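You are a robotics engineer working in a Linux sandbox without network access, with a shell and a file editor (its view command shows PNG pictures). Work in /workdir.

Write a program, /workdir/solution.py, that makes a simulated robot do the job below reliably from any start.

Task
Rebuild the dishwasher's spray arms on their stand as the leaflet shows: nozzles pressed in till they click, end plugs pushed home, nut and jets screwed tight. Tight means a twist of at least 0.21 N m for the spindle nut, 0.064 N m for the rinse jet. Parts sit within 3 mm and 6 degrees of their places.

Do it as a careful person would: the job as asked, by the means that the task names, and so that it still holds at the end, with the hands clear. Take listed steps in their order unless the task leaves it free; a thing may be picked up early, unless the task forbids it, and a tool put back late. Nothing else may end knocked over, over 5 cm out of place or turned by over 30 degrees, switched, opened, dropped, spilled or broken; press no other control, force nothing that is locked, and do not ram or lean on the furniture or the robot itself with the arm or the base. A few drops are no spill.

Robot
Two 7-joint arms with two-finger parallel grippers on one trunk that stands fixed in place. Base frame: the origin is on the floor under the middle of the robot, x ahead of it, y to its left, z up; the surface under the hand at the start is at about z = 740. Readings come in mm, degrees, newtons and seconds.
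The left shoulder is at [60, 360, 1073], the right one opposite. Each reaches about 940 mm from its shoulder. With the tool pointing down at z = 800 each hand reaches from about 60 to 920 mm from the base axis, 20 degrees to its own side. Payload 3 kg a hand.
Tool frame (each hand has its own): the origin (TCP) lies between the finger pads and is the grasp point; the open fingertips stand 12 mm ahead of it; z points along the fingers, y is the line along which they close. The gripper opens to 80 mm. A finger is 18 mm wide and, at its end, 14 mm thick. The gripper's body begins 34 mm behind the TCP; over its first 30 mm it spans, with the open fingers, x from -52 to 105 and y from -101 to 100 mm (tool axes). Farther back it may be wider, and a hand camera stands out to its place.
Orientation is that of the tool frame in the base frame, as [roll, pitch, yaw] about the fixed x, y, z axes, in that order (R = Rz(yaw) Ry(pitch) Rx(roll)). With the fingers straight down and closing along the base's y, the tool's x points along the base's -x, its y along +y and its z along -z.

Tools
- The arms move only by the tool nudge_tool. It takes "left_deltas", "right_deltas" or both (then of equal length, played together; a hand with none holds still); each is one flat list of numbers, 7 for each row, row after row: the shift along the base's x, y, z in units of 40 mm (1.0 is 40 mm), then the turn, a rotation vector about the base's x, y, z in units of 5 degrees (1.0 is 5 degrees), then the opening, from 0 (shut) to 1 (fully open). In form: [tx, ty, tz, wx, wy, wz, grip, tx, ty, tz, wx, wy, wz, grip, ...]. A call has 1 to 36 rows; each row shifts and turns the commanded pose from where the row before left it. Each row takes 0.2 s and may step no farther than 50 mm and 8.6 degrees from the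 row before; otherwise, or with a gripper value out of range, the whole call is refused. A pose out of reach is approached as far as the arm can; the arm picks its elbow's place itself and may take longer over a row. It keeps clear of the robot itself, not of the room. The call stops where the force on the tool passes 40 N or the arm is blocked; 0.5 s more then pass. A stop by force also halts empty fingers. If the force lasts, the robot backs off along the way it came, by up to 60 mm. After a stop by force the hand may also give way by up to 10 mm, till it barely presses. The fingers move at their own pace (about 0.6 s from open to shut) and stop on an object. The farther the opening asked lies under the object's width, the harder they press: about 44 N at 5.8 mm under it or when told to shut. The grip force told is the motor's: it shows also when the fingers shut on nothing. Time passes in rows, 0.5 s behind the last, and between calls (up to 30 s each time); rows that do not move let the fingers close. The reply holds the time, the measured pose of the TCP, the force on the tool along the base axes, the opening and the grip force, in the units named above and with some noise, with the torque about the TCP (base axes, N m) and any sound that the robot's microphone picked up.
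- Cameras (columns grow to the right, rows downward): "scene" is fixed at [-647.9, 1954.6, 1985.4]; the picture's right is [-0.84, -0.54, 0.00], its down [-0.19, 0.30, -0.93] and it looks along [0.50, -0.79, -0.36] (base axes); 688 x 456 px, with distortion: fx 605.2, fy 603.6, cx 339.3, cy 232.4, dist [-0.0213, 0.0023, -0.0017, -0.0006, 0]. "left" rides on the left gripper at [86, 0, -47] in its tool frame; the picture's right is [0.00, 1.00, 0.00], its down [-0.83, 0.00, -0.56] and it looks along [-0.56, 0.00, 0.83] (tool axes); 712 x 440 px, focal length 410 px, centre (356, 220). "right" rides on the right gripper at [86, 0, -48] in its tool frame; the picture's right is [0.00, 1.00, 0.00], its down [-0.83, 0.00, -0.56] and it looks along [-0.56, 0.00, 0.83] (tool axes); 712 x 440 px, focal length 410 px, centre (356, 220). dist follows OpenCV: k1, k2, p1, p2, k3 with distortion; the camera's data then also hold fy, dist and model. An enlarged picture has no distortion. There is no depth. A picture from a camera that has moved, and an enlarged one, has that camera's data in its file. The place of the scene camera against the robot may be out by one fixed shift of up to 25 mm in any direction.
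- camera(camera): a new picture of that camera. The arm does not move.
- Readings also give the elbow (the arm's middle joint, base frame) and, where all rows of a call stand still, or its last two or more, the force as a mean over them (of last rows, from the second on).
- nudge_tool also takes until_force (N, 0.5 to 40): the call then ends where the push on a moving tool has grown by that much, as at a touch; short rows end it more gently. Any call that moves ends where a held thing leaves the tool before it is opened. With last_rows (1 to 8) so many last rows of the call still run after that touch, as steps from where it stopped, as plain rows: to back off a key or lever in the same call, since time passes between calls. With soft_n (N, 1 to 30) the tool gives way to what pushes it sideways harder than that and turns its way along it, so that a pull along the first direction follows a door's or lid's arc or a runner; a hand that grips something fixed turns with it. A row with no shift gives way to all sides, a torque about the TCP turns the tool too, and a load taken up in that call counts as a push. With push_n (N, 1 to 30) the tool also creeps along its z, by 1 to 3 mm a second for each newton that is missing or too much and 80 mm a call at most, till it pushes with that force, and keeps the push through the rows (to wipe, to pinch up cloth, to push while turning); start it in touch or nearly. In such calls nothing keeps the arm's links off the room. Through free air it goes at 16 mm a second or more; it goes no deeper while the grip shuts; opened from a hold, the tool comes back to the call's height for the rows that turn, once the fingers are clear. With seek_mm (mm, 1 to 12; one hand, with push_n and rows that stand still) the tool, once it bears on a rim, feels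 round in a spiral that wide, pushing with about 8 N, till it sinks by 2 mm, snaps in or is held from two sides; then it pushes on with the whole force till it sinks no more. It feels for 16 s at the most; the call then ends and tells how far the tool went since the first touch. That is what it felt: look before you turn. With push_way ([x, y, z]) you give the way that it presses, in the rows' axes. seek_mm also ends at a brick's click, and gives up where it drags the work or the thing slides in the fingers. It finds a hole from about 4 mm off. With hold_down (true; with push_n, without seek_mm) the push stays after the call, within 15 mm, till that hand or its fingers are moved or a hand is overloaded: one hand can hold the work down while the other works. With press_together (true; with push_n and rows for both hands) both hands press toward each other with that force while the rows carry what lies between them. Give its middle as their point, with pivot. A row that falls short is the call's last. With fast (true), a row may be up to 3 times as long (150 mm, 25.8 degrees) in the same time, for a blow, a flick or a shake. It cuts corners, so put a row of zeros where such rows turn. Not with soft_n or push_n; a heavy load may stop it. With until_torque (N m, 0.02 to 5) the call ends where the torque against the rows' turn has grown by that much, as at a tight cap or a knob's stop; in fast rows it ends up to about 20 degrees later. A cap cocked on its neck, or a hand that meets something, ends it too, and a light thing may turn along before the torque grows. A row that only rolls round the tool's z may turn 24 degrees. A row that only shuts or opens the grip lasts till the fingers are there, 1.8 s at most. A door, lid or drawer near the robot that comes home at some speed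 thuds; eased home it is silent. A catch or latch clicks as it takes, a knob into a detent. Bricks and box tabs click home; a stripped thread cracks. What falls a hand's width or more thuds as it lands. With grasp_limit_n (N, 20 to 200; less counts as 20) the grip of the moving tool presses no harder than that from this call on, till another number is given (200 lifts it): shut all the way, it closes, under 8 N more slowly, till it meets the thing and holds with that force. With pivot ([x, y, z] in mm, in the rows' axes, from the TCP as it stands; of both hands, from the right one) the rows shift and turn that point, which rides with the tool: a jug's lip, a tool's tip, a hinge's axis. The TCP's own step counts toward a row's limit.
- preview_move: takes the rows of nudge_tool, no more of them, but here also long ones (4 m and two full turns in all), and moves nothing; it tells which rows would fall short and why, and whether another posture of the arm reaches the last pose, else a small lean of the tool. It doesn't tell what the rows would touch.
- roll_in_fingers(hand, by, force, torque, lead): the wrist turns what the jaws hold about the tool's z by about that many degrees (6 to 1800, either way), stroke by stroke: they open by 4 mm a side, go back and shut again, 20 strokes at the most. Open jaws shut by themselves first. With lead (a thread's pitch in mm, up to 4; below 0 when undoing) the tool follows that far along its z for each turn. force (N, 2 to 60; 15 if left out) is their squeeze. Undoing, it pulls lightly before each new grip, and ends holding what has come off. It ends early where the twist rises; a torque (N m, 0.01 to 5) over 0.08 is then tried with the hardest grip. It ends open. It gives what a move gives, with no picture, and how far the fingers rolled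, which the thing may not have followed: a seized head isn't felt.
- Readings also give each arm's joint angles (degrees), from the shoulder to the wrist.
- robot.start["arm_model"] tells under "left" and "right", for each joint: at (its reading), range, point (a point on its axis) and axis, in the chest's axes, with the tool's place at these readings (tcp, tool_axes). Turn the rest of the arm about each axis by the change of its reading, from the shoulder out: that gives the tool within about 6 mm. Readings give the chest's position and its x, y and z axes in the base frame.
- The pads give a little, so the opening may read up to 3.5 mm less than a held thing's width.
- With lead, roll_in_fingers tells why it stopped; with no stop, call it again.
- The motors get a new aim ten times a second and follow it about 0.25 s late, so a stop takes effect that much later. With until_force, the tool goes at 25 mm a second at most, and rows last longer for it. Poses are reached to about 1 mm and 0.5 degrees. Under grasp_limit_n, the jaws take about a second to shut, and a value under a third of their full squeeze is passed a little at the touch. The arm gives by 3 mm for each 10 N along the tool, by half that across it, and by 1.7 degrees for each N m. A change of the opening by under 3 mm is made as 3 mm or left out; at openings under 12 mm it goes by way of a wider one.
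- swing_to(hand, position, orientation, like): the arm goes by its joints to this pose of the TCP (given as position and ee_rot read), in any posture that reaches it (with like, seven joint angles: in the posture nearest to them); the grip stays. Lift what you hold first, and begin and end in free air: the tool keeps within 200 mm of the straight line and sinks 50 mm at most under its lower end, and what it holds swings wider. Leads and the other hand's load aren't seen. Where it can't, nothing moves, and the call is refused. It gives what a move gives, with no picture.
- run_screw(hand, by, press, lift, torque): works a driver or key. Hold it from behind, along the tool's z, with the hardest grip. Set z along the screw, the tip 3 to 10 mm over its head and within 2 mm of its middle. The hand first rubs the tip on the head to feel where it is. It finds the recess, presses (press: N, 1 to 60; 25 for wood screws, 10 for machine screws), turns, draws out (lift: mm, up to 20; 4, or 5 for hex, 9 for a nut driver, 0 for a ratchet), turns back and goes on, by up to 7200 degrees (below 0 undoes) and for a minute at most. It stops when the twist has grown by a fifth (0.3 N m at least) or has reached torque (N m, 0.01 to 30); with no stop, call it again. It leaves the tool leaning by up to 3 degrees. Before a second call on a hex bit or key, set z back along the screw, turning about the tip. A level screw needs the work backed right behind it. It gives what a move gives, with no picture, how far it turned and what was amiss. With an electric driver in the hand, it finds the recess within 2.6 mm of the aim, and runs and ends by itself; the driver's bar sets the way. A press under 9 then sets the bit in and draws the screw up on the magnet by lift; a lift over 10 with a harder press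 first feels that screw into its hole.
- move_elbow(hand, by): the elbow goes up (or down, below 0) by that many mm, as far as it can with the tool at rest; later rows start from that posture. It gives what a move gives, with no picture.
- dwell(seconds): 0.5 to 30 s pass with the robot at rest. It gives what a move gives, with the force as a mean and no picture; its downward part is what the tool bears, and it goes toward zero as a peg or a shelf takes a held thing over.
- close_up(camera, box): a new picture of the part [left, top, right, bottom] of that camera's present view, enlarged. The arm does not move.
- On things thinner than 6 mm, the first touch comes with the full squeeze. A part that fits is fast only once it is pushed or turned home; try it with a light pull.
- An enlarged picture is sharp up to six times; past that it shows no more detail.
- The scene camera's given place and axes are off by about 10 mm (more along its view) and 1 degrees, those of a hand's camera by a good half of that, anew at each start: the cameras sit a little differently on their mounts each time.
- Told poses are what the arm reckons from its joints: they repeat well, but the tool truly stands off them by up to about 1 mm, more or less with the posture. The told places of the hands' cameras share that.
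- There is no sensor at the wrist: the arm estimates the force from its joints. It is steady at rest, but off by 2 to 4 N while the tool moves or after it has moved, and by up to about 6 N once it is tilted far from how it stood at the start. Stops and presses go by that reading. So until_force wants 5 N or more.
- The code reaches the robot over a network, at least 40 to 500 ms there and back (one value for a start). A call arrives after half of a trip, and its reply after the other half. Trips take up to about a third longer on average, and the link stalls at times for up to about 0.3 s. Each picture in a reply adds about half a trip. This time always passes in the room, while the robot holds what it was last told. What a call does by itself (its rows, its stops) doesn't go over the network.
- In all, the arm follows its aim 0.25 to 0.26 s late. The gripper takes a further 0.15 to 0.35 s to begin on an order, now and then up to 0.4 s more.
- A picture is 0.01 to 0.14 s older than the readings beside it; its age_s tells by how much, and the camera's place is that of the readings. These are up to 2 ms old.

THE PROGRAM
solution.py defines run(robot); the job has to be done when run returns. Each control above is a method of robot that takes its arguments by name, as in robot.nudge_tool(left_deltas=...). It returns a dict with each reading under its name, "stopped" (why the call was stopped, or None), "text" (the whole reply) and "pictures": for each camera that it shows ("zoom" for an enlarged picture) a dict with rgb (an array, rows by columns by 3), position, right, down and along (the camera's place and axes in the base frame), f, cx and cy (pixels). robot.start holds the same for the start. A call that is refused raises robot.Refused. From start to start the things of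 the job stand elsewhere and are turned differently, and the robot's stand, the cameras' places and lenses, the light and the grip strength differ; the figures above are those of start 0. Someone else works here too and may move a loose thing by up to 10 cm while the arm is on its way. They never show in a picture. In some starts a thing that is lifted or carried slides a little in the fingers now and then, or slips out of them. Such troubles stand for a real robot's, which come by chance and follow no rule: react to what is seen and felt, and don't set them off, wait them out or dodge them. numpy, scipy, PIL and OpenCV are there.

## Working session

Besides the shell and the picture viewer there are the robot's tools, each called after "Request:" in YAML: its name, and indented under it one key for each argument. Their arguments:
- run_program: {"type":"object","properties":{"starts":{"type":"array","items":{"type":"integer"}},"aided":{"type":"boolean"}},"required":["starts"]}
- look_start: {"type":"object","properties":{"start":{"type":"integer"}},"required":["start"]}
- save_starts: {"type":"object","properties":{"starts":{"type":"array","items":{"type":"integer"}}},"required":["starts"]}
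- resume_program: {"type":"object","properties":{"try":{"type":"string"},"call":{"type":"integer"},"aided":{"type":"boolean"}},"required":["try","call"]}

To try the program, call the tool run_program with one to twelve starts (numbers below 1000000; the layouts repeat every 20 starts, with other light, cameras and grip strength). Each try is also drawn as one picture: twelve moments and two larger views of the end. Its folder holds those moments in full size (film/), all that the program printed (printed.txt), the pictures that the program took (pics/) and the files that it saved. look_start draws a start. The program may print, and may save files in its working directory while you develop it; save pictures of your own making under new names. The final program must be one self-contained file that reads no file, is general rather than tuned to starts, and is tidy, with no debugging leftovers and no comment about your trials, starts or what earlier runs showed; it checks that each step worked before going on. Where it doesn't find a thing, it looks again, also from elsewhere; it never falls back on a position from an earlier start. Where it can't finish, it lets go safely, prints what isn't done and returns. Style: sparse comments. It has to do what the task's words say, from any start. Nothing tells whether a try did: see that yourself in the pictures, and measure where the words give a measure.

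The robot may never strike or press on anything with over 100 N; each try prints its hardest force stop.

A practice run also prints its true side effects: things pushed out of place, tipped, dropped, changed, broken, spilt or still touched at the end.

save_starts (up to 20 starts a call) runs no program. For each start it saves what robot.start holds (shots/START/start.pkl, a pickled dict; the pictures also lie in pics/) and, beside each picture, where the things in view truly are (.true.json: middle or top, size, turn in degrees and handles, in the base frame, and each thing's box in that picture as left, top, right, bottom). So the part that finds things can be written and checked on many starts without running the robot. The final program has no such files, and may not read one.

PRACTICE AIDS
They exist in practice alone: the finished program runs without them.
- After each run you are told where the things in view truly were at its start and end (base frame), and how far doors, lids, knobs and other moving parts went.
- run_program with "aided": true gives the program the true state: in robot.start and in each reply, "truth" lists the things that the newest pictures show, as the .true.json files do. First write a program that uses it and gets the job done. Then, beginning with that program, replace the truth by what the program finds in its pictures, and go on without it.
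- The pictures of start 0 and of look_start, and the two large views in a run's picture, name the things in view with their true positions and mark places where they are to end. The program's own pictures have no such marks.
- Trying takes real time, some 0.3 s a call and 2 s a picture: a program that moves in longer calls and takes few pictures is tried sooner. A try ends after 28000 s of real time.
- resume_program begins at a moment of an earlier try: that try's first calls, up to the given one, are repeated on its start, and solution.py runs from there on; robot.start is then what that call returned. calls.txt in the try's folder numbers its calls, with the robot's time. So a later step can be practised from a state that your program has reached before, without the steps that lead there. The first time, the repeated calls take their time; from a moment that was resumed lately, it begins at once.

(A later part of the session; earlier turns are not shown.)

```bash
cd /workdir; ls; wc -l src/*.py dev/*.py; cat src/a_geom.py src/b_parts.py
```

```text
__pycache__
dev
pics
runs
shots
solution.py
src
start0
   222 src/a_geom.py
   178 src/b_parts.py
   312 src/c_fit.py
   187 src/d_arm.py
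   129 src/e_site.py
   226 src/f_plan.py
   165 src/g_crew.py
   475 src/h_job.py
    39 dev/base0.py
    57 dev/hooks.py
    54 dev/lib.py
    11 dev/m1.py
    32 dev/m2.py
    22 dev/m_survey.py
    11 dev/mont.py
    13 dev/off.py
     7 dev/res.py
    50 dev/t1.py
    15 dev/t10.py
    14 dev/t11.py
    16 dev/t12.py
    30 dev/t2.py
    29 dev/t3.py
    24 dev/t4.py
    50 dev/t5.py
    46 dev/t5b.py
    20 dev/t6.py
    26 dev/t7.py
    16 dev/t8.py
    26 dev/t9.py
    13 dev/vw.py
  2515 total
"""Rebuilds the dishwasher's spray arms on their stand with two arms and their hand cameras."""
import itertools
import re

import cv2
import numpy as np
from scipy.optimize import least_squares
from scipy.spatial.transform import Rotation

EX, EY, EZ = np.eye(3)
DOWN = np.diag([-1.0, 1.0, -1.0])


# ---------------------------------------------------------------- geometry

def vec(*v):
    return np.array(v, float)


def norm(v):
    return float(np.linalg.norm(v))


def unit(v):
    v = np.asarray(v, float)
    return v / np.maximum(np.linalg.norm(v, axis=-1, keepdims=True), 1e-9)


def turn(w):
    return Rotation.from_rotvec(np.asarray(w, float), degrees=True).as_matrix()


def turn_of(R):
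    return Rotation.from_matrix(R).as_rotvec(degrees=True)


def rx(a):
    return turn(EX * a)


def ry(a):
    return turn(EY * a)


def rz(a):
    return turn(EZ * a)


def wrap(a, period=360.0):
    return (a + period / 2) % period - period / 2


def heading(v):
    return float(np.degrees(np.arctan2(v[1], v[0])))


def angle(a, b):
    return float(np.degrees(np.arccos(np.clip(unit(a) @ unit(b), -1, 1))))


def swing(a, b):
    """The smallest rotation that takes direction a to b."""
    axis = np.cross(a, b)
    if norm(axis) < 1e-9:
        axis = np.cross(a, EX if abs(unit(a)[0]) < 0.9 else EY)
    return turn(unit(axis) * angle(a, b))


class Pose:
    def __init__(self, p=(0, 0, 0), R=None):
        self.p = np.array(p, float)
        self.R = np.eye(3) if R is None else np.array(R, float)

    def __matmul__(self, other):
        return Pose(self(other.p), self.R @ other.R)

    def __call__(self, points):
        return np.asarray(points, float) @ self.R.T + self.p

    def inv(self):
        return Pose(-self.R.T @ self.p, self.R.T)

    def shifted(self, d):
        return Pose(self.p + d, self.R)

    def nudged(self, x):
        return Pose(self.p + x[:3], turn(x[3:]) @ self.R)

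    def toward(self, other, share):
        return self.nudged(share * self.gap(other))

    def gap(self, other):
        return np.r_[other.p - self.p, turn_of(other.R @ self.R.T)]

    @property
    def yaw(self):
        return heading(self.R[:, 0])


class Shape:
    """A rigid body as convex solids (they hide things) and the edges that a picture shows."""

    def __init__(self):
        self.solids, self.lines, self.rings, self.cones = [], [], [], []
        self.hulls = []

    def _solid(self, normals, offsets, hull):
        self.solids.append((np.array(normals, float), np.array(offsets, float)))
        self.hulls.append(np.array(hull, float))
        self.cloud = np.vstack(self.hulls)
        self.middle = (self.cloud.min(0) + self.cloud.max(0)) / 2
        self.radius = np.linalg.norm(self.cloud - self.middle, axis=1).max()

    def line(self, a, b, n1=EZ, n2=EZ, fillet=0.0):
        self.lines.append((vec(*a), vec(*b), vec(*n1), vec(*n2), fillet))
        return self

    def loop(self, points):
        for a, b in zip(points, points[1:] + points[:1]):
            self.line(a, b)
        return self

    def ring(self, radius, z, at=(0, 0)):
        self.rings.append((vec(*at, z), radius))
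        return self

    def box(self, size, z, at=(0, 0), fillet=0.0, edges='tsb'):
        """A block standing on height z; edges picks its top, side and bottom edges."""
        half = vec(*size) / 2
        mid = vec(*at, z + half[2])
        normals = np.r_[np.eye(3), -np.eye(3)]
        core, hull = half - fillet, []
        for k, i, j in ((0, 1, 2), (1, 0, 2), (2, 0, 1)):
            for si, sj in itertools.product((-1, 1), repeat=2):
                n1, n2, along = si * np.eye(3)[i], sj * np.eye(3)[j], np.eye(3)[k]
                c = mid + n1 * core[i] + n2 * core[j]
                hull += list(c + (n1 + n2) * fillet + np.outer(np.linspace(-1, 1, 2 + int(half[k] / 4)), along * half))
                if ('s' if k == 2 else 't' if sj > 0 else 'b') in edges:
                    self.line(c - along * core, c + along * core, n1, n2, fillet)
        self._solid(normals, np.r_[half, half] + normals @ mid - 0.35 * fillet, hull)
        return self

    def lathe(self, profile, faint=()):
        """A convex round body from (radius, z) pairs, bottom to top; faint rims are not looked for."""
        a = np.arange(24) * np.pi / 12
        around = np.c_[np.cos(a), np.sin(a), 0 * a]
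        normals, offsets = [-EZ, EZ], [-profile[0][1], profile[-1][1]]
        for (r0, z0), (r1, z1) in zip(profile, profile[1:]):
            n = unit(around * (z1 - z0) + EZ * (r0 - r1))
            normals += list(n)
            offsets += list(np.sum(n * (around * r0 * 0.985 + EZ * z0), 1))
            self.cones.append((r0, z0, r1, z1))
        self._solid(normals, offsets, np.vstack([around[::2] * r + EZ * z for r, z in profile]))
        for k, (r, z) in enumerate(profile):
            if k not in faint:
                self.ring(r, z)
        return self

    def hexagon(self, flats, z0, z1):
        sides = np.array([rz(60 * k) @ EX for k in range(6)])
        tips = [rz(30) @ n * flats / np.sqrt(3) for n in sides]
        self._solid(np.r_[sides, [-EZ, EZ]], [flats / 2] * 6 + [-z0, z1],
                    [t + EZ * z for t in tips for z in (z0, z1)])
        for z in (z0, z1):
            self.loop([t + EZ * z for t in tips])
        for t in tips:
            self.line(t + EZ * z0, t + EZ * z1)
        return self

    def heights(self, pose, xy):
        """The top of the placed shape over each (x, y); minus infinity beside it."""
        top = np.full(len(xy), -np.inf)
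        for normals, offsets in self.solids:
            n = normals @ pose.R.T
            rise = np.where(np.abs(n[:, 2]) < 1e-6, 1e-6, n[:, 2])
            z = (offsets + n @ pose.p - xy @ n[:, :2].T) / rise
            upper, lower = z[:, rise > 0].min(1), z[:, rise < 0].max(1)
            top = np.where(upper > lower, np.maximum(top, upper), top)
        return top

    def hides(self, eye, points, margin=0.08):
        hidden = np.zeros(len(points), bool)
        for normals, offsets in self.solids:
            out = normals @ eye - offsets + margin
            rate = (points - eye) @ normals.T
            t = -out / np.where(np.abs(rate) < 1e-9, 1e-9, rate)
            enter = np.where(rate < 0, t, 0).max(1)
            leave = np.where(rate >= 0, t, 1).min(1)
            hidden |= np.maximum(enter, 0) < np.minimum(leave, 1)
        return hidden

    def edges(self, eye, step, wanted=None):
        """Points and tangents of the edges that can be seen from eye, in the shape's frame."""
        points, tangents = [], []

        def straight(a, b):
            n = max(1, int(min(norm(b - a) / step, 400)))
            points.append(a + np.outer((np.arange(n) + 1) / (n + 1), b - a))
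            tangents.append(np.tile(unit(b - a), (n, 1)))

        for a, b, n1, n2, fillet in self.lines:
            out = n1 * 0
            if fillet:
                f1, f2 = n1 @ (eye - a), n2 @ (eye - a)
                out = fillet * unit(n1 + n2 if f1 * f2 > 0 else n1 * abs(f2) + n2 * abs(f1))
            straight(a + out, b + out)
        for centre, r in self.rings:
            n = int(np.clip(6.28 * r / step, 10, 90))
            a = np.arange(n) * 2 * np.pi / n
            points.append(centre + r * np.c_[np.cos(a), np.sin(a), 0 * a])
            tangents.append(np.c_[-np.sin(a), np.cos(a), 0 * a])
        for r0, z0, r1, z1 in self.cones:
            c = (r0 + (r1 - r0) * (eye[2] - z0) / (z1 - z0)) / max(norm(eye[:2]), 1e-6)
            if abs(c) < 0.95 and z1 - z0 > 0.8 * step:
                for side in (-1, 1):
                    a = np.arctan2(eye[1], eye[0]) + side * np.arccos(c)
                    way = vec(np.cos(a), np.sin(a), 0)
                    straight(way * r0 + EZ * z0, way * r1 + EZ * z1)
        points, tangents = np.vstack(points), np.vstack(tangents)
        seen = wanted(points) if wanted else np.ones(len(points), bool)
        seen[seen] = ~self.hides(eye, points[seen])
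        return points[seen], tangents[seen]
# ---------------------------------------------------------------- the things (mm)

TABLE = 740.0
BOARD_TOP = 20.0
PLATE_TOP = 10.0
BOSS_TOP = 30.0
SPINDLE_TOP = 107.0
WASH_HOLES = {'blue': (-82, -48, 48, 82), 'red': (-116, 116)}
WASH_END = 145.0
RINSE_HOLES = (-92, 92)
MOUNT = Pose((85.8, 0, -47.5), ry(-34.23) @ rz(90))


def rectangle(x, y, z):
    return [(x / 2, y / 2, z), (-x / 2, y / 2, z), (-x / 2, -y / 2, z), (x / 2, -y / 2, z)]


def stand_shape():
    s = Shape().box((260, 110, PLATE_TOP), 0, fillet=1.5, edges='t')
    s.lathe([(19.75, PLATE_TOP), (19.75, BOSS_TOP - 1), (19.2, BOSS_TOP - 0.4)], faint=[2])
    s.lathe([(4.9, BOSS_TOP), (4.9, SPINDLE_TOP - 0.9), (4.2, SPINDLE_TOP - 0.2)], faint=[0, 1])
    for x in (-100, 100):
        s.box((9.8, 51.8, 23.5), PLATE_TOP, (x, 0), 0.6, 's')
        for k in (-1, 1):
            s.box((9.8, 4.6, 11.5), 33.5, (x, k * 23.6), 0.6, 't')
            s.line((x + k * 4.3, -17, 32.9), (x + k * 4.3, 17, 32.9), k * EX, EZ, 0.6)
    return s


def wash_shape():
    s = Shape().box((2 * WASH_END, 36, 18), 0).box((36, 36, 10), 18, edges='ts').loop(rectangle(20.6, 20.6, 28))
    for x in WASH_HOLES['blue'] + WASH_HOLES['red']:
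        s.ring(4.5, 18, (x, 0))
    for x in (-WASH_END, WASH_END):
        s.loop([(x, 15, 15), (x, -15, 15), (x, -15, 3), (x, 15, 3)])
    return s


def rinse_shape():
    s = Shape().box((220, 18, 12), 0).box((31.8, 31.8, 16), 0).ring(5.7, 16)
    for x in RINSE_HOLES:
        s.ring(4, 12, (x, 0))
    return s


def coupling_shape():
    s = Shape().box((19.7, 19.7, 10), 0, fillet=1, edges='sb').box((32, 32, 10), 10, fillet=1, edges='tb')
    return s.box((19.7, 19.7, 10), 20, fillet=1, edges='ts').ring(5.6, 0).ring(5.6, 30)


def leaflet_shape():
    """A tent card; its printed face looks along -x."""
    s = Shape()
    face = [vec(-96.5, -210, 0), vec(-96.5, 210, 0), vec(0, 210, 265), vec(0, -210, 265)]
    slopes = unit([(-265, 0, 96.5), (265, 0, 96.5)])
    rim = [a + (b - a) * t for a, b in zip(face, face[1:] + face[:1]) for t in np.linspace(0, 1, 20)]
    s._solid(np.r_[slopes, [EY, -EY, -EZ]], [slopes[0, 2] * 265] * 2 + [210, 210, 0], rim)
    return s.loop(face).line(face[0], face[1]).line(face[0], face[1])


def finger_shape(width):
    s = Shape()
    for k in (-1, 1):
        y = k * width / 2
        s.box((17.5, 14, 17.5), -5.5, (0, y + k * 7), edges='')
        s.box((20, 17, 28.5), -34, (0, y + k * 16.5), edges='')
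        s.line((8.75, y + k * 9, -3), (8.75, y + k * 9, 8))
        s.line((8.75, y + k * 13.8, -2), (8.75, y + k * 13.8, 8))
        s.line((8.75, y + k * 1.5, -5.5), (8.75, y + k * 7, -5.5))
        s.line((5.25, y + k * 1.5, 8.5), (5.25, y + k * 11, 8.5), EX, EZ, 3.5)
    return s


def skin(size, at, step):
    """Points on a block's faces."""
    points = np.stack(np.meshgrid(*[np.linspace(-s / 2, s / 2, 2 + int(s / step)) for s in size]), -1).reshape(-1, 3)
    return points[(np.abs(points) > vec(*size) / 2 - 0.01).any(1)] + at


def finger_points(width):
    rim = [(0, 12), (3, 12), (5.5, 12), (7.9, 11), (9, 8.5), (9, 5), (9, 1), (9, -5), (9.5, -12), (10, -20), (10.5, -28)]
    return np.array([(i * x, j * (width / 2 + y), z) for x, z in rim for i in (-1, 1) for j in (-1, 1)
                     for y in np.linspace(0, min(26, 18.5 - 0.375 * z), 5)])


def hand_points():
    wrist = [rz(a) @ vec(r, 0, z) for a in range(0, 360, 12) for r, z in
             ((48, -104), (60, -115), (70, -125), (70, -145), (70, -170), (70, -210), (70, -290))]
    return np.vstack([skin((37, 202, 26), (0, 0, -47), 7), skin((50, 204, 36), (0, 0, -86), 13),
                      skin((22, 32, 36), (-41, 0, -63), 7), skin((20, 26, 36), (86, 0, -65), 7),
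                      skin((12, 26, 24), (102, 0, -69), 7), skin((30, 12, 22), (64, 0, -80), 7),
                      skin((26, 12, 14), (36, 0, -85), 7), wrist])


STAND, BOARD, LEAFLET, HAND = stand_shape(), Shape().box((310, 220, 20), 0), leaflet_shape(), hand_points()
LEAFLET_FOOT = Shape().box((40, 420, 0.1), 0, (-76.5, 0), edges='').line((-96.5, -210, 0), (-96.5, 210, 0))
WASH_ARM, RINSE_ARM, COUPLING = wash_shape(), rinse_shape(), coupling_shape()
BUSH = Shape().lathe([(16, 0), (16, 3.9)]).lathe([(9.6, 3.9), (9.6, 16.5), (8.1, 18)]).ring(5.5, 0).ring(5.5, 18)
RING = Shape().lathe([(14, 0.2), (14, 7.6)]).ring(5.6, 0).ring(5.6, 7.8)
NUT = Shape().lathe([(15.85, 0.3), (15.85, 15.6)]).ring(5.3, 0).ring(5.3, 15.8)
NOZZLE = Shape().lathe([(2.8, -7), (4.2, -5.5), (4.2, 0)], faint=[1, 2]).lathe([(8.5, 0), (8.5, 11.1), (6, 14)]).ring(2.2, 14.2)
JET = Shape().lathe([(2.8, -6), (3.7, -5), (3.7, 0)], faint=[1, 2]).hexagon(14.7, 0, 11).lathe([(5, 11), (3, 16)])
PLUG = Shape().box((18, 36, 14), 0, fillet=1.6).box((11.4, 29.4, 17.2), 12.8, fillet=1.2, edges='ts')

# The pitch of each thread, the twist that it is tightened with, and the least that will do.
THREADS = {NUT: (1.5, 0.27, 0.225), JET: (1.0, 0.11, 0.08)}

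# Colours as log red/green, log blue/green and log brightness: their means, then their spreads.
WOOD = vec(0.275, -0.495, 4.85)
COLOURS = {name: (vec(*c[:3]), vec(*c[3:])) for name, c in dict(
    board=(0.0, -0.11, 5.0, 0.08, 0.1, 0.6), slate=(-0.08, -0.02, 4.4, 0.08, 0.09, 0.7),
    steel=(0.08, -0.14, 4.8, 0.13, 0.16, 0.9), white=(0.05, -0.15, 5.35, 0.12, 0.16, 0.45),
    paper=(0.08, -0.2, 5.1, 0.12, 0.14, 0.5), black=(0.05, -0.11, 3.9, 0.14, 0.16, 0.55),
    yellow=(0.28, -1.3, 4.8, 0.16, 0.35, 0.5), brass=(0.3, -1.05, 4.1, 0.15, 0.25, 0.55),
    green=(-0.54, -0.5, 4.1, 0.28, 0.25, 0.9), blue=(-0.4, 0.45, 4.4, 0.28, 0.28, 0.9),
    red=(1.1, -0.22, 4.2, 0.42, 0.25, 0.9)).items()}


class Grip:
    """Where the pads may take a part: the closing axis, the width, and the patch (middle, half sizes) between them."""

    def __init__(self, axis, width, middle, half, cost=0.0):
        self.frame = Pose(middle, {'x': rz(90), 'y': np.eye(3), 'z': rx(90)}[axis] if isinstance(axis, str) else axis)
        self.width, self.half, self.cost = width, half, cost


def slanting_grip(shape, slant):
    """A grip over the corners of a lying part: good enough to get it out of a tight place."""
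    across = (shape.cloud - shape.middle) @ rx(slant)[:, 1]
    return Grip(rx(slant), round(np.ptp(across)), shape.middle + rx(slant)[:, 1] * (across.min() + across.max()) / 2, (2.5, 2.5), 3.0)


class Kind:
    """A sort of thing. It looks alike in `order` turns about its z, and rests as in `rests` (the usual ways first)."""

    def __init__(self, name, shape, colour, order, rests=(np.eye(3),), grips=(), stem=0.0, lays=()):
        self.name, self.shape, self.colour, self.order, self.grips, self.stem = name, shape, colour, order, grips, stem
        self.rests = [self.resting(R) for R in rests]
        self.lays = [(self.resting(a), self.resting(b)) for a, b in [(rests[0], rests[0]), *lays]]
        if stem:
            self.rests.insert(0, Pose())
        self.turns = [rz(360 * k / order) for k in range(order)]
        body = max(shape.hulls, key=lambda h: np.ptp(h, axis=0).prod())
        self.core = np.vstack([body.mean(0) + s * (body - body.mean(0)) for s in (0.5, 0.75)])

    def resting(self, R):
        return Pose((0, 0, -(self.shape.cloud @ R[2]).min()), R)

    def rockings(self, pose):
        """The pose, and the ways of resting that differ from it by a slight tilt."""
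        ups = [rest.R[2] @ spin for rest in self.rests for spin in self.turns[:2] if self.order < 3]
        tilted = [self.resting(pose.R @ swing(up, pose.R[2])) for up in ups if 5 < angle(up, pose.R[2]) < 20]
        return [pose] + [t.shifted(pose.p - self.resting(pose.R).p) for t in tilted]


UPRIGHT, ON_SIDE, UPSIDE_DOWN = np.eye(3), ry(90), rx(180)
NOZZLE_GRIPS = [Grip('y', 17, (0, 0, 5.5), (0, 5.5)), Grip('z', 21.2, (0, 0, 3.6), (2.5, 2.5))]
NOZZLE_GRIPS += [slanting_grip(NOZZLE, slant) for slant in (22.5, 45, 67.5)]
KINDS = dict(
    stand=Kind('stand', STAND, 'slate', 2),
    board=Kind('board', BOARD, 'board', 2),
    leaflet=Kind('leaflet', LEAFLET, 'paper', 1),
    bush=Kind('bearing bush', BUSH, 'white', 24, [UPRIGHT, ry(117), UPSIDE_DOWN],
              [Grip('y', 19.2, (0, 0, 10.2), (0, 6.3)), Grip('y', 32, (0, 0, 2), (0, 2))]),
    wash=Kind('wash arm', WASH_ARM, 'steel', 2, [UPRIGHT, rx(90)],
              [Grip('y', 36, (x, 0, 9), (9, 8)) for x in (0, 33)] + [Grip('z', 18, (30, 0, 9), (9, 16))]),
    blue=Kind('blue nozzle', NOZZLE, 'blue', 24, [ON_SIDE, UPSIDE_DOWN], NOZZLE_GRIPS, stem=7),
    red=Kind('red nozzle', NOZZLE, 'red', 24, [ON_SIDE, UPSIDE_DOWN], NOZZLE_GRIPS, stem=7),
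    plug=Kind('end plug', PLUG, 'green', 2, [UPRIGHT, ON_SIDE, ry(103), rx(90)],
              [Grip('y', 36, (0, 0, 7), (7.5, 5.5)), Grip('x', 18, (0, 0, 7), (16, 5.5))], lays=[(ry(60), ON_SIDE)]),
    coupling=Kind('square coupling', COUPLING, 'black', 4, [UPRIGHT, ON_SIDE, ry(59)],
                  [Grip('y', 19.7, (0, 0, 25), (9, 4.5)), Grip('y', 32, (0, 0, 15), (15, 4.5))]),
    rinse=Kind('rinse arm', RINSE_ARM, 'steel', 2, [UPRIGHT, rx(90), UPSIDE_DOWN],
               [Grip('y', 31.8, (0, 0, 8), (14, 7.5)), Grip('z', 16, (0, 0, 8), (14, 14))]),
    ring=Kind('thrust ring', RING, 'yellow', 24, [UPRIGHT, ON_SIDE], [Grip('y', 28, (0, 0, 4), (0, 3.8))]),
    nut=Kind('spindle nut', NUT, 'steel', 24, [UPRIGHT, ON_SIDE], [Grip('y', 31.7, (0, 0, 8), (0, 7.6))]),
    jet=Kind('rinse jet', JET, 'brass', 6, [ON_SIDE],
             [Grip('x', 14.7, (0, 0, 5.5), (4, 5.5)), Grip('y', 17, (0, 0, 5.5), (0, 5.5))], stem=6))
```

```bash
cd /workdir; cat src/c_fit.py src/d_arm.py
```

```text
# ---------------------------------------------------------------- pictures

def edge_field(tone):
    """Edge directions as doubled angles, so that both polarities count alike."""
    smooth = cv2.GaussianBlur(tone, (0, 0), 0.7)
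    gx, gy = (cv2.Sobel(smooth, cv2.CV_32F, *d, scale=1 / 8) for d in ((1, 0), (0, 1)))
    xx, yy, xy = (gx * gx).mean(2), (gy * gy).mean(2), (gx * gy).mean(2)
    return np.dstack([xx - yy, 2 * xy]) / (xx + yy + 0.015 ** 2)[..., None]


def hues(rgb):
    r, g, b = cv2.split(np.log(rgb.astype(np.float32) + 8))
    return np.dstack([r - g, b - g, (r + g + b) / 3])


def colour_cast(rgb):
    """How far a camera's colours are off, judged by the bench's wood."""
    off = hues(rgb[::4, ::4]).reshape(-1, 3) - WOOD
    wood = (np.abs(off) < vec(0.13, 0.15, 0.45)).all(1)
    return np.median(off[wood], 0) * vec(1, 1, 0) if wood.mean() > 0.1 else np.zeros(3)


class Sight:
    """A camera at a pose, with the things that may stand in its way."""

    def __init__(self, camera, blockers, f=410.0, centre=(356, 220), size=(712, 440)):
        self.camera, self.blockers, self.f = camera, list(blockers), f
        self.centre, self.size = vec(*centre) - 0.5, vec(*size)

    def project(self, points):
        q = (np.asarray(points) - self.camera.p) @ self.camera.R
        return self.centre + self.f * q[..., :2] / np.maximum(q[..., 2:], 1.0)

    def inside(self, uv, border=3):
        return np.all((uv >= border) & (uv < self.size - border), -1)

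    def scale(self, point):
        """Pixels for each mm at that point."""
        return self.f / max((point - self.camera.p) @ self.camera.R[:, 2], 1.0)

    def scale_of(self, shape, pose):
        cloud = pose(shape.cloud)
        inside = self.inside(self.project(cloud))
        return self.scale((cloud[inside] if inside.any() else cloud).mean(0))

    def shows(self, points, blockers=()):
        seen = self.inside(self.project(points))
        for shape, pose in self.blockers + list(blockers):
            back, sight = pose.inv(), points - self.camera.p
            to = pose(shape.middle) - self.camera.p
            share = np.clip(sight @ to / np.sum(sight ** 2, 1), 0, 1)
            near = seen & (np.linalg.norm(share[:, None] * sight - to, axis=1) < shape.radius)
            if near.any():
                seen[near] = ~shape.hides(back(self.camera.p), back(points[near]))
        return seen


class View(Sight):
    """A picture from a hand's camera."""

    def __init__(self, picture, tool, mount, blockers=(), cast=None):
        self.rgb, self.tool = np.asarray(picture['rgb'], np.uint8), tool
        super().__init__(tool @ mount, blockers, picture['f'], (picture['cx'], picture['cy']), self.rgb.shape[1::-1])
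        self.cast = colour_cast(self.rgb) if cast is None else cast
        self.tone = cv2.GaussianBlur(np.log(self.rgb.astype(np.float32) + 25), (0, 0), 0.9)
        self._slopes, self._likeness = None, {}

    def read(self, image, uv):
        uv = np.asarray(uv, np.float32)
        flat = uv.reshape(-1, 2)
        padded = np.zeros((-(-max(len(flat), 1) // 512) * 512, 2), np.float32)
        padded[:len(flat)] = flat
        got = cv2.remap(image, padded.reshape(-1, 512, 2), None, cv2.INTER_LINEAR, borderMode=cv2.BORDER_REPLICATE)
        return got.reshape(len(padded), -1)[:len(flat)].reshape(uv.shape[:-1] + image.shape[2:])

    def slopes(self, blur):
        if self._slopes is None:
            self._slopes = edge_field(self.tone)
        return cv2.GaussianBlur(self._slopes, (0, 0), blur) * np.float32(np.hypot(1, blur / 2))

    def likeness(self, colour):
        """How well each pixel has that colour, from 0 to 1."""
        if colour not in self._likeness:
            mean, spread = COLOURS[colour]
            off = (hues(cv2.GaussianBlur(self.rgb, (0, 0), 0.8)) - self.cast - mean) / spread
            self._likeness[colour] = (1 / (1 + (np.sum(off ** 2, 2) / 2) ** 2)).astype(np.float32)
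        return self._likeness[colour]

    def outline(self, shape, pose, blockers=(), spacing=6.0):
        """The shape's visible edge points and tangents, in its own frame."""
        return shape.edges(pose.inv()(self.camera.p), spacing / self.scale_of(shape, pose), lambda p: self.shows(pose(p), blockers))

    def normals(self, points, tangents):
        uv = self.project(points)
        along = unit(self.project(points + 0.1 * tangents) - uv)
        return uv, along[..., ::-1] * vec(-1, 1)

    def nearest_edges(self, uv, normal, reach):
        """For each point the offset along its normal to the likeliest edge, and that edge's strength."""
        span = int(np.ceil(2.2 * reach)) + 2
        steps = np.arange(-span, span + 1)
        line = uv[:, None] + steps[:, None] * normal[:, None]
        side = normal[:, None, ::-1] * vec(1, -1)
        profile = sum(self.read(self.tone, line + k * side) for k in (-2, 0, 2)) / 3
        slope = np.sqrt(np.mean((profile[:, 2:] - profile[:, :-2]) ** 2, 2)) / 2
        left, mid, right = slope[:, :-2], slope[:, 1:-1], slope[:, 2:]
        steps = steps[2:-2]
        strength = mid / (mid + 0.015) * ((mid >= left) & (mid > right) & (mid > 0.005))
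        best = np.argmax(strength * np.exp(-0.5 * (steps / reach) ** 2), 1)
        left, mid, right, strength = (a[np.arange(len(uv)), best] for a in (left, mid, right, strength))
        return steps[best] + 0.5 * (right - left) / np.maximum(2 * mid - left - right, 1e-6) * (strength > 0), strength


class Match:
    """Edge points of a shape, paired with the picture's edges."""

    def __init__(self, view, shape, pose, reach, blockers=()):
        self.view, self.reach = view, reach
        self.points, self.tangents = view.outline(shape, pose, blockers)
        uv, self.normal = view.normals(pose(self.points), self.tangents @ pose.R.T)
        self.offset, self.strength = view.nearest_edges(uv, self.normal, reach)
        self.uv = uv + self.offset[:, None] * self.normal
        self.weight = np.sqrt(self.strength)

    def misses(self, pose):
        return np.sum((self.view.project(pose(self.points)) - self.uv) * self.normal, 1)

    def agreement(self, tolerance):
        return self.strength * np.exp(-0.5 * (self.offset / tolerance) ** 2)


def slide(views, shape, pose, offsets, yaws=(0,), grain=1.0, blockers=()):
    """Scores the shape's edges at every shift and yaw; gives an array, yaws by shifts."""
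    score, count = np.zeros((len(yaws), len(offsets))), np.zeros((len(yaws), 1))
    for view in views:
        scale = view.scale_of(shape, pose)
        field = view.slopes(max(0.7, 0.6 * grain * scale))
        for k, yaw in enumerate(yaws):
            turned = Pose(pose.p, rz(yaw) @ pose.R)
            points, tangents = view.outline(shape, turned, blockers, max(5.0, 1.5 * grain * scale))
            points, tangents = (a[::1 + len(a) // 160] for a in (points, tangents))
            if len(points):
                _, n = view.normals(turned(points), tangents @ turned.R.T)
                doubled = np.c_[n[:, 0] ** 2 - n[:, 1] ** 2, 2 * n[:, 0] * n[:, 1]]
                uv = view.project(turned(points) + offsets[:, None])
                score[k] += np.sum(np.sum(view.read(field, uv) * doubled, 2) * view.inside(uv), 1)
                count[k] += len(points)
    return score / np.maximum(count, 8)


def grid(spans, step, axes=np.eye(3)):
    ticks = [np.arange(-round(s / step), round(s / step) + 1) * step for s in spans]
    return np.stack(np.meshgrid(*ticks), -1).reshape(-1, 3) @ axes.T


def fit(views, shape, pose, slack, reach=1.0, blockers=(), axes=np.eye(3)):
    """Draws a pose onto the pictures' edges. slack is its leeway in mm and degrees along axes.

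    Gives the pose and a quality from 0 to 1."""
    basis = np.kron(np.eye(2), axes) * np.asarray(slack, float)
    x = np.zeros(6)
    for share in (1.0, 0.7, 0.45, 0.3, 0.2, 0.15):
        now = pose.nudged(basis @ x)
        matches = [Match(v, shape, now, max(1.3, reach * share * v.scale_of(shape, now)), blockers) for v in views]
        if sum(len(m.points) for m in matches) < 8:
            return pose, 0.0
        weight = np.concatenate([m.weight / m.reach for m in matches])

        def misses(y):
            return np.concatenate([m.misses(pose.nudged(basis @ y)) for m in matches])

        reaches = np.concatenate([np.full(len(m.points), m.reach) for m in matches])
        for _ in range(3):
            r = misses(x)
            J = np.column_stack([(misses(x + 0.01 * e) - r) / 0.01 if s else 0 * r for e, s in zip(np.eye(6), slack)])
            w = (weight / (1 + (r / reaches) ** 2)) ** 2 / 4
            x = x - np.linalg.solve(J.T @ (J * w[:, None]) + np.eye(6), J.T @ (w * r) + x)
    pose = pose.nudged(basis @ x)
    return pose, quality(views, shape, pose, blockers)


def quality(views, shape, pose, blockers=()):
    """The share of the shape's edges that the pictures show. Pictures from several places get more leeway."""
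    leeway = 0.25 if all(norm(v.tool.p - views[0].tool.p) < 5 for v in views) else 1.5
    matches = [Match(v, shape, pose, max(1.0, leeway * v.scale_of(shape, pose)), blockers) for v in views]
    scores = np.concatenate([m.agreement(m.reach) for m in matches])
    across = np.concatenate([np.abs(m.tangents[:, 0]) < 0.9 for m in matches])
    share = scores.sum() / max(len(scores), 20)
    # A long thing's long edges alone don't tell whether it has moved along them.
    return float(min(share, 0.15 + scores[across].mean()) if shape.radius > 50 and across.sum() > 8 else share)


def home_in(views, shape, pose, spans, grain, yaw_span=0.0, blockers=(), axes=np.eye(3), down_to=0.8):
    """Searches the shifts (and yaws) round a pose, from coarse to fine."""
    spans = np.asarray(spans, float)
    while True:
        step = np.degrees(grain / shape.radius)
        yaws = np.arange(-round(yaw_span / step), round(yaw_span / step) + 1) * step
        offsets = grid(spans, grain, axes)
        score = slide(views, shape, pose, offsets, yaws, grain, blockers)
        k, j = np.unravel_index(score.argmax(), score.shape)
        pose = Pose(pose.p + offsets[j], rz(yaws[k]) @ pose.R)
        if grain <= down_to:
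            return pose
        spans, yaw_span, grain = np.minimum(spans, 1.5 * grain), min(yaw_span, step), grain / 2


def tint(views, kind, pose, blockers=()):
    """How well the placed thing shows its colour, from 0 to 1."""
    points, values = pose(kind.core), []
    for view in views:
        values += list(view.read(view.likeness(kind.colour), view.project(points[view.shows(points, blockers)])))
    return float(np.sum(values) / max(len(values), 8))


def standing_out(tone, radius):
    """How far each pixel differs from the ground round it, from 0 to 1."""
    ground = cv2.medianBlur(((tone[1::3, 1::3] - 3.2) * 100).astype(np.uint8), 2 * radius + 1)
    off = np.mean((tone - cv2.resize(ground.astype(np.float32) / 100 + 3.205, tone.shape[1::-1])) ** 2, 2)
    return off / (off + 0.07 ** 2)


class Overhead:
    """Pictures laid on a level plane, where a thing's outline from above can be searched for everywhere."""

    def __init__(self, views, kind, z, step, region, blockers):
        self.step = step
        xs, ys = (np.arange(low, high, step) for low, high in zip(*region))
        self.points = points = np.dstack([*np.meshgrid(xs, ys), np.full((len(ys), len(xs)), z)])
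        total, weights = 0.0, 1e-3
        for view in views:
            uv, coarse = view.project(points), points[1::3, 1::3]
            seen = view.shows(coarse.reshape(-1, 3), blockers).reshape(coarse.shape[:2]).astype(np.float32)
            seen = cv2.resize(cv2.erode(seen, np.ones((3, 3))), (len(xs), len(ys)))
            weight = (seen * unit(view.camera.p - points)[..., 2] ** 10).astype(np.float32)[..., None]
            tone = view.read(cv2.GaussianBlur(view.tone, (0, 0), 0.3 * step), uv)
            edges, colour = edge_field(tone), view.read(view.likeness(kind.colour), uv)
            edges -= 0.8 * cv2.GaussianBlur(edges, (0, 0), 3)
            if kind.shape.radius < 50:
                colour *= standing_out(tone, int(17 / step))
            total, weights = total + weight * np.dstack([edges, colour]), weights + weight
        self.fields = total / weights

    def score(self, shape, R):
        half = int((shape.radius + norm(shape.middle)) / self.step) + 5
        size, pose = 2 * half + 1, Pose(R=R)
        points, tangents = shape.edges(R.T @ EZ * 1e4, self.step)
        points, (tx, ty, _) = pose(points), (tangents @ R.T).T
        cells = tuple(np.round(points[:, 1::-1] / self.step).astype(int).T + half)
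        stamps = np.zeros((3, size, size), np.float32)
        np.add.at(stamps[0], cells, (ty * ty - tx * tx) / len(points))
        np.add.at(stamps[1], cells, -2 * tx * ty / len(points))
        for hull in shape.hulls:
            cv2.fillConvexPoly(stamps[2], cv2.convexHull(np.round(pose(hull)[:, :2] / self.step + half).astype(np.int32)), 1)
        around = cv2.dilate(stamps[2], np.ones((9, 9))) - cv2.dilate(stamps[2], np.ones((3, 3)))
        stamps[2] = 0.6 * stamps[2] / stamps[2].sum() - 0.4 * around / around.sum()
        return sum(cv2.filter2D(field, -1, cv2.GaussianBlur(stamp, (0, 0), 0.6), borderType=cv2.BORDER_CONSTANT)
                   for field, stamp in zip(cv2.split(self.fields), stamps))


def guesses(views, kind, rest, floor, region, count, blockers=(), free=None):
    """The likeliest places of a thing that rests that way on that height; free tells where it may lie."""
    shape = LEAFLET_FOOT if kind.shape is LEAFLET else kind.shape
    step = float(np.clip(shape.radius / 50, 1.5, 3.5))
    widest = max((rest(h) for h in shape.hulls), key=lambda h: np.ptp(h[:, :2], axis=0).prod())
    top = widest[:, 2].max() - (0 if abs(rest.R[2, 2]) > 0.99 else 0.35 * np.ptp(widest[:, 2]))
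    if free:
        xy = np.moveaxis(np.mgrid[tuple(slice(low, high, 10) for low, high in zip(*region))], 0, -1)
        xy = xy[free(xy, floor)]
        if not len(xy):
            return []
        region = xy.min(0) - 15, xy.max(0) + 15
    plane = Overhead(views, kind, floor + top, step, region, blockers)
    if free:
        plane.fields[~free(plane.points, floor)] = 0
    period = 360 / kind.order if abs(rest.R[2, 2]) > 0.99 else 360
    yaws = np.linspace(0, period, int(np.ceil(np.radians(period) * shape.radius / (3 * step))), endpoint=False)
    best, best_yaw = np.full(plane.points.shape[:2], -9.0), np.zeros(plane.points.shape[:2])
    for yaw in yaws:
        score = plane.score(shape, rz(yaw) @ rest.R)
        best_yaw[score > best] = yaw
        best = np.maximum(best, score)
    found = []
    while len(found) < count and best.max() > 0.1:
        j, i = np.unravel_index(best.argmax(), best.shape)
        found.append(Pose((*plane.points[j, i, :2], floor), rz(best_yaw[j, i])) @ rest)
        cv2.circle(best, (int(i), int(j)), int(min(0.7 * shape.radius, 0.5 * np.ptp(shape.cloud, axis=0)[:2].min()) / step), -9, -1)
    return found


def find_mount(views, poses):
    """Where the camera sits on the hand, from the stand's pose in each view and from the open fingers.

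    Gives the mount, the stand's pose and by how many mm the views disagree."""
    stand = Pose((*poses[0].p[:2], TABLE), rz(poses[0].yaw))
    matches, fingers, x = [Match(v, STAND, p, 1.5) for v, p in zip(views, poses)], [], np.zeros(15)
    leeway = vec(30, 30, 30, 3, 3, 3, 99, 99, 0.5, 0.2, 0.2, 99, 0.6, 0.6, 0.6)

    def misses(y):
        for view in views:
            view.camera = view.tool @ MOUNT.nudged(y[:6])
        return np.concatenate([0.3 * m.weight * m.misses(stand.nudged(y[6:12])) for m in matches] + [y / leeway] +
                              [0.2 * m.weight * m.misses(m.view.tool @ Pose(y[12:])) for m in fingers])

    for reach in (7, 3, 1.5, None):
        x = least_squares(misses, x, loss='soft_l1', f_scale=0.2).x
        misses(x)
        if reach:
            fingers = [Match(v, v.blockers[0][0], v.tool @ Pose(x[12:]), reach) for v in views]
    stand = stand.nudged(x[6:12])
    scatter = max(np.sqrt(np.average(m.misses(stand) ** 2, weights=m.weight + 1e-6)) / m.view.scale(stand.p) for m in matches)
    return MOUNT.nudged(x[:6]), stand, scatter
# ---------------------------------------------------------------- the arms

class Trouble(Exception):
    """A step didn't go as planned."""


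def stance(yaw, pitch=0.0):
    """Tool axes: fingers down, the camera behind; a positive pitch raises the camera."""
    return rz(yaw) @ ry(pitch) @ DOWN


def lean_and_yaw(R):
    lean = swing(-EZ, R[:, 2])
    return turn_of(lean), heading((lean.T @ R @ DOWN)[:, 0])


def straight(a, b, step, step_angle=7.5):
    gap = a.gap(b)
    n = max(1, int(np.ceil(max(norm(gap[:3]) / step, norm(gap[3:]) / step_angle))))
    return [a.toward(b, (k + 1) / n) for k in range(n)]


class Arm:
    def __init__(self, robot, side):
        self.robot, self.side, self.sign = robot, side, 1 if side == 'left' else -1
        model, chest = robot.start['arm_model'][side], vec(*robot.start['chest position'])
        self.rest, self.limits = vec(*model['at']), np.array(model['range'], float)
        self.pivots, self.axes = np.array(model['point']) + chest, unit(model['axis'])
        self.opening, self.mount, self.cast = 80.0, MOUNT, None
        self.load, self.came_from, self.clicked = None, None, False
        self.note(robot.start)
        self.rest_pose = self.aim = self.pose

    def note(self, reply):
        self.clicked |= bool(re.search(r'heard:.*(snap|click)', reply.get('text', '')))
        angles = reply[self.side + '_ee_rot']
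        self.pose = Pose(reply[self.side + '_position'], Rotation.from_euler('xyz', angles, degrees=True).as_matrix())
        self.width = reply[self.side + '_width']
        self.force = vec(*reply[self.side + '_wrist_force'])
        self.joints = vec(*reply[self.side + '_joint angles'])
        return reply

    def bearing(self, p):
        return heading(p - self.pivots[0])

    def solve(self, poses):
        """Joint angles for the poses, and the room that is left to the limits (degrees; below 0: out of reach)."""
        goal_p, goal_R = np.array([t.p for t in poses]), np.array([t.R for t in poses])
        q = np.tile(self.rest, (len(poses), 1))
        swivel = np.array([self.bearing(p) for p in goal_p]) - self.bearing(self.rest_pose.p)
        yaws = np.array([lean_and_yaw(R)[1] for R in goal_R]) - lean_and_yaw(self.rest_pose.R)[1]
        q[:, 0] += swivel * np.sign(self.axes[0, 2])
        q[:, 6] += (yaws - swivel) * np.sign(self.axes[6, 2])
        middle = self.limits[6].mean()
        for _ in range(30):
            R, p, axes, pivots = np.tile(np.eye(3), (len(q), 1, 1)), np.zeros((len(q), 3)), [], []
            for axis, pivot, dq in zip(self.axes, self.pivots, (q - self.rest).T):
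                axes.append(R @ axis)
                pivots.append(R @ pivot + p)
                R = R @ turn(np.outer(dq, axis))
                p = pivots[-1] - R @ pivot
            p, R = R @ self.rest_pose.p + p, R @ self.rest_pose.R
            miss = np.c_[(goal_p - p) / 300, np.radians(turn_of(goal_R @ R.transpose(0, 2, 1)))]
            J = np.stack([np.c_[np.cross(a, p - c) / 300, a] for a, c in zip(axes, pivots)], 2)
            dq = np.degrees(np.einsum('nij,ni->nj', J, np.linalg.solve(
                J @ J.transpose(0, 2, 1) + 0.002 * np.eye(6), miss[..., None])[..., 0]))
            q += dq / np.maximum(1, np.abs(dq).max(1, keepdims=True) / 15)
        q[:, 6] = middle + wrap(q[:, 6] - middle)
        room = np.minimum(q - self.limits[:, 0], self.limits[:, 1] - q).min(1)
        room = np.minimum(room, np.minimum(q[:, 3] - 33, q[:, 5] - 2))
        return q, np.where(np.linalg.norm(miss, axis=1) < 0.004, room, -99)

    def glide(self, a, b, step=40.0):
        """Poses from a to b. The tool passes through upright, and turns the way round that the last joint allows."""
        (lean_a, yaw_a), (lean_b, yaw_b) = lean_and_yaw(a.R), lean_and_yaw(b.R)
        q = self.solve([a, b])[0]
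        last = self.joints[6] if norm(a.gap(self.pose)[3:]) < 5 and norm(a.p[:2] - self.pose.p[:2]) < 60 else q[0, 6]
        needed = (q[1, 6] - last) * np.sign(self.axes[6, 2]) + self.bearing(b.p) - self.bearing(a.p)
        spin = needed + wrap(yaw_b - yaw_a - needed)
        middle = (lean_a + lean_b) / 2 * (norm(lean_a - lean_b) < 25)
        tilt = 2 * max(norm(lean_a - middle), norm(lean_b - middle))
        n = 2 * int(np.ceil(max(norm(b.p - a.p) / step, (abs(spin) + 0.6 * tilt) / 7.5, np.hypot(spin, tilt) / 7, 1) / 2))
        return [Pose(a.p + t * (b.p - a.p), turn(middle + abs(2 * t - 1) * ((lean_a, lean_b)[int(t > 0.5)] - middle)) @ stance(yaw_a + t * spin))
                for t in (np.arange(n) + 1) / n]

    def rows(self, poses):
        gaps = [a.gap(b) for a, b in zip([self.aim] + poses, poses)]
        return [float(x) for g in gaps for x in (*g[:3] / 40, *g[3:] / 5, self.opening / 80)]

    def can(self, poses):
        reply = self.robot.preview_move(**{self.side + '_deltas': self.rows(poses)})
        return self.side + ' hand would fall short' not in reply

    def play(self, poses, **options):
        """Runs through the poses, one for each row. Gives the reason if it was stopped."""
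        for k in range(0, len(poses), 36):
            part = poses[k:k + 36]
            stopped = self.note(self.robot.nudge_tool(**{self.side + '_deltas': self.rows(part)}, **options))['stopped']
            self.aim = self.pose if stopped else part[-1]
            if stopped:
                return stopped

    def fly(self, poses, settle=2):
        """A move through free air; the aim is kept in step with where the tool gets to."""
        stopped = self.play(poses + poses[-1:] * settle)
        gap = self.aim.gap(self.pose)
        astray = max(norm(gap[:3]) / 2, norm(gap[3:]))
        self.aim = self.aim.toward(self.pose, 1.0 if astray > 1 else 0.4)
        if stopped or astray > 5:
            raise Trouble(f'the {self.side} arm did not get through ({stopped or "out of reach"})')

    def move(self, goal, step=30.0, within=None):
        self.fly(straight(self.aim, goal, step))
        for _ in range(3):
            gap = self.pose.gap(goal)
            if within is None or max(norm(gap[:3]), norm(gap[3:])) < within:
                break
            self.fly([self.aim.nudged(gap)])

    def press(self, shift, force, step):
        """Moves straight by that shift, or till a touch. Gives whether it touched."""
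        return bool(self.play(straight(self.aim, self.aim.shifted(shift), step), until_force=force))

    def feel(self, way):
        """Feels round for the hole that the held part has missed."""
        self.play([self.aim] * 4, push_n=9, push_way=[float(x) for x in way], seek_mm=3)
        self.aim = self.pose

    def ease(self):
        """Stops pushing."""
        self.play([self.pose] * 2)

    def back_off(self, shift):
        self.play(straight(self.aim, self.pose.shifted(shift), 8))
        self.aim = self.pose

    def twist(self, by, torque, lead):
        """Turns the part between the fingers on its thread. Gives the twist that was reached, if one ended it."""
        text = self.note(self.robot.roll_in_fingers(hand=self.side, by=by, force=15, torque=torque, lead=lead))['text']
        self.aim, self.opening = self.pose, self.width
        slipped = re.search(r'at about ([\d.]+) N m', text)
        return torque if 'rose to the torque' in text else float(slipped[1]) if slipped else 0.0

    def unwind(self):
        """Brings a high arm back to its usual posture if it has drifted into another."""
        goal = Pose((480, self.sign * 380, 1050), stance(0))
        usual = self.solve([self.pose, goal])[0]
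        if np.abs(self.joints - usual[0]).max() > 50 or self.joints[5] < 2:
            self.note(self.robot.swing_to(hand=self.side, position=goal.p.tolist(), orientation=[180, 0, 180], like=usual[1].tolist()))
            self.aim = self.pose

    def set_jaws(self, opening, **options):
        self.opening = float(np.clip(opening, 0, 80))
        self.play([self.aim] * 2, **options)

    def check_hold(self):
        if self.width < 6:
            raise Trouble(f'the {self.load[0].name} slipped out')

    def outline(self, load=None):
        """Points on the hand and on what it holds, in the tool's frame."""
        load = load or self.load
        return np.vstack([HAND[::3], finger_points(max(self.width, self.opening))] + ([load[1](load[0].shape.cloud)] if load else []))

    def blockers(self, tool):
        return [(finger_shape(self.width), tool)] + ([(self.load[0].shape, tool @ self.load[1])] if self.load else [])

    def would_see(self, tool, points):
        """Whether the points would be in the picture, past the fingers and the load, with the tool in that pose."""
        return Sight(tool @ self.mount, self.blockers(tool)).shows(points).all()

    def look(self, points=None):
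        """A picture from the hand's camera; with points, an enlarged one of them."""
        camera, box = self.pose @ self.mount, None
        if points is not None:
            q = camera.inv()(points)
            uv = np.clip(vec(356, 220) + 410 * q[:, :2] / np.maximum(q[:, 2:], 10), 0, (712, 440))
            half = vec(356, 220) * np.clip(np.max((np.ptp(uv, axis=0) + 12) / (712, 440)), 1 / 6, 1)
            middle = np.clip((uv.min(0) + uv.max(0)) / 2, half, (712, 440) - half)
            box = [int(x) for x in (*middle - half, *middle + half)] if half[0] < 320 else None
        if box:
            picture = self.robot.close_up(camera=self.side, box=box)['pictures']['zoom']
        else:
            picture = self.robot.camera(camera=self.side)['pictures'][self.side]
        axes = Rotation.from_matrix(np.column_stack([picture[k] for k in ('right', 'down', 'along')])).as_matrix()
        tool = Pose(self.pose.p, axes @ MOUNT.R.T)
        return View(picture, tool, self.mount, self.blockers(tool), self.cast)
```

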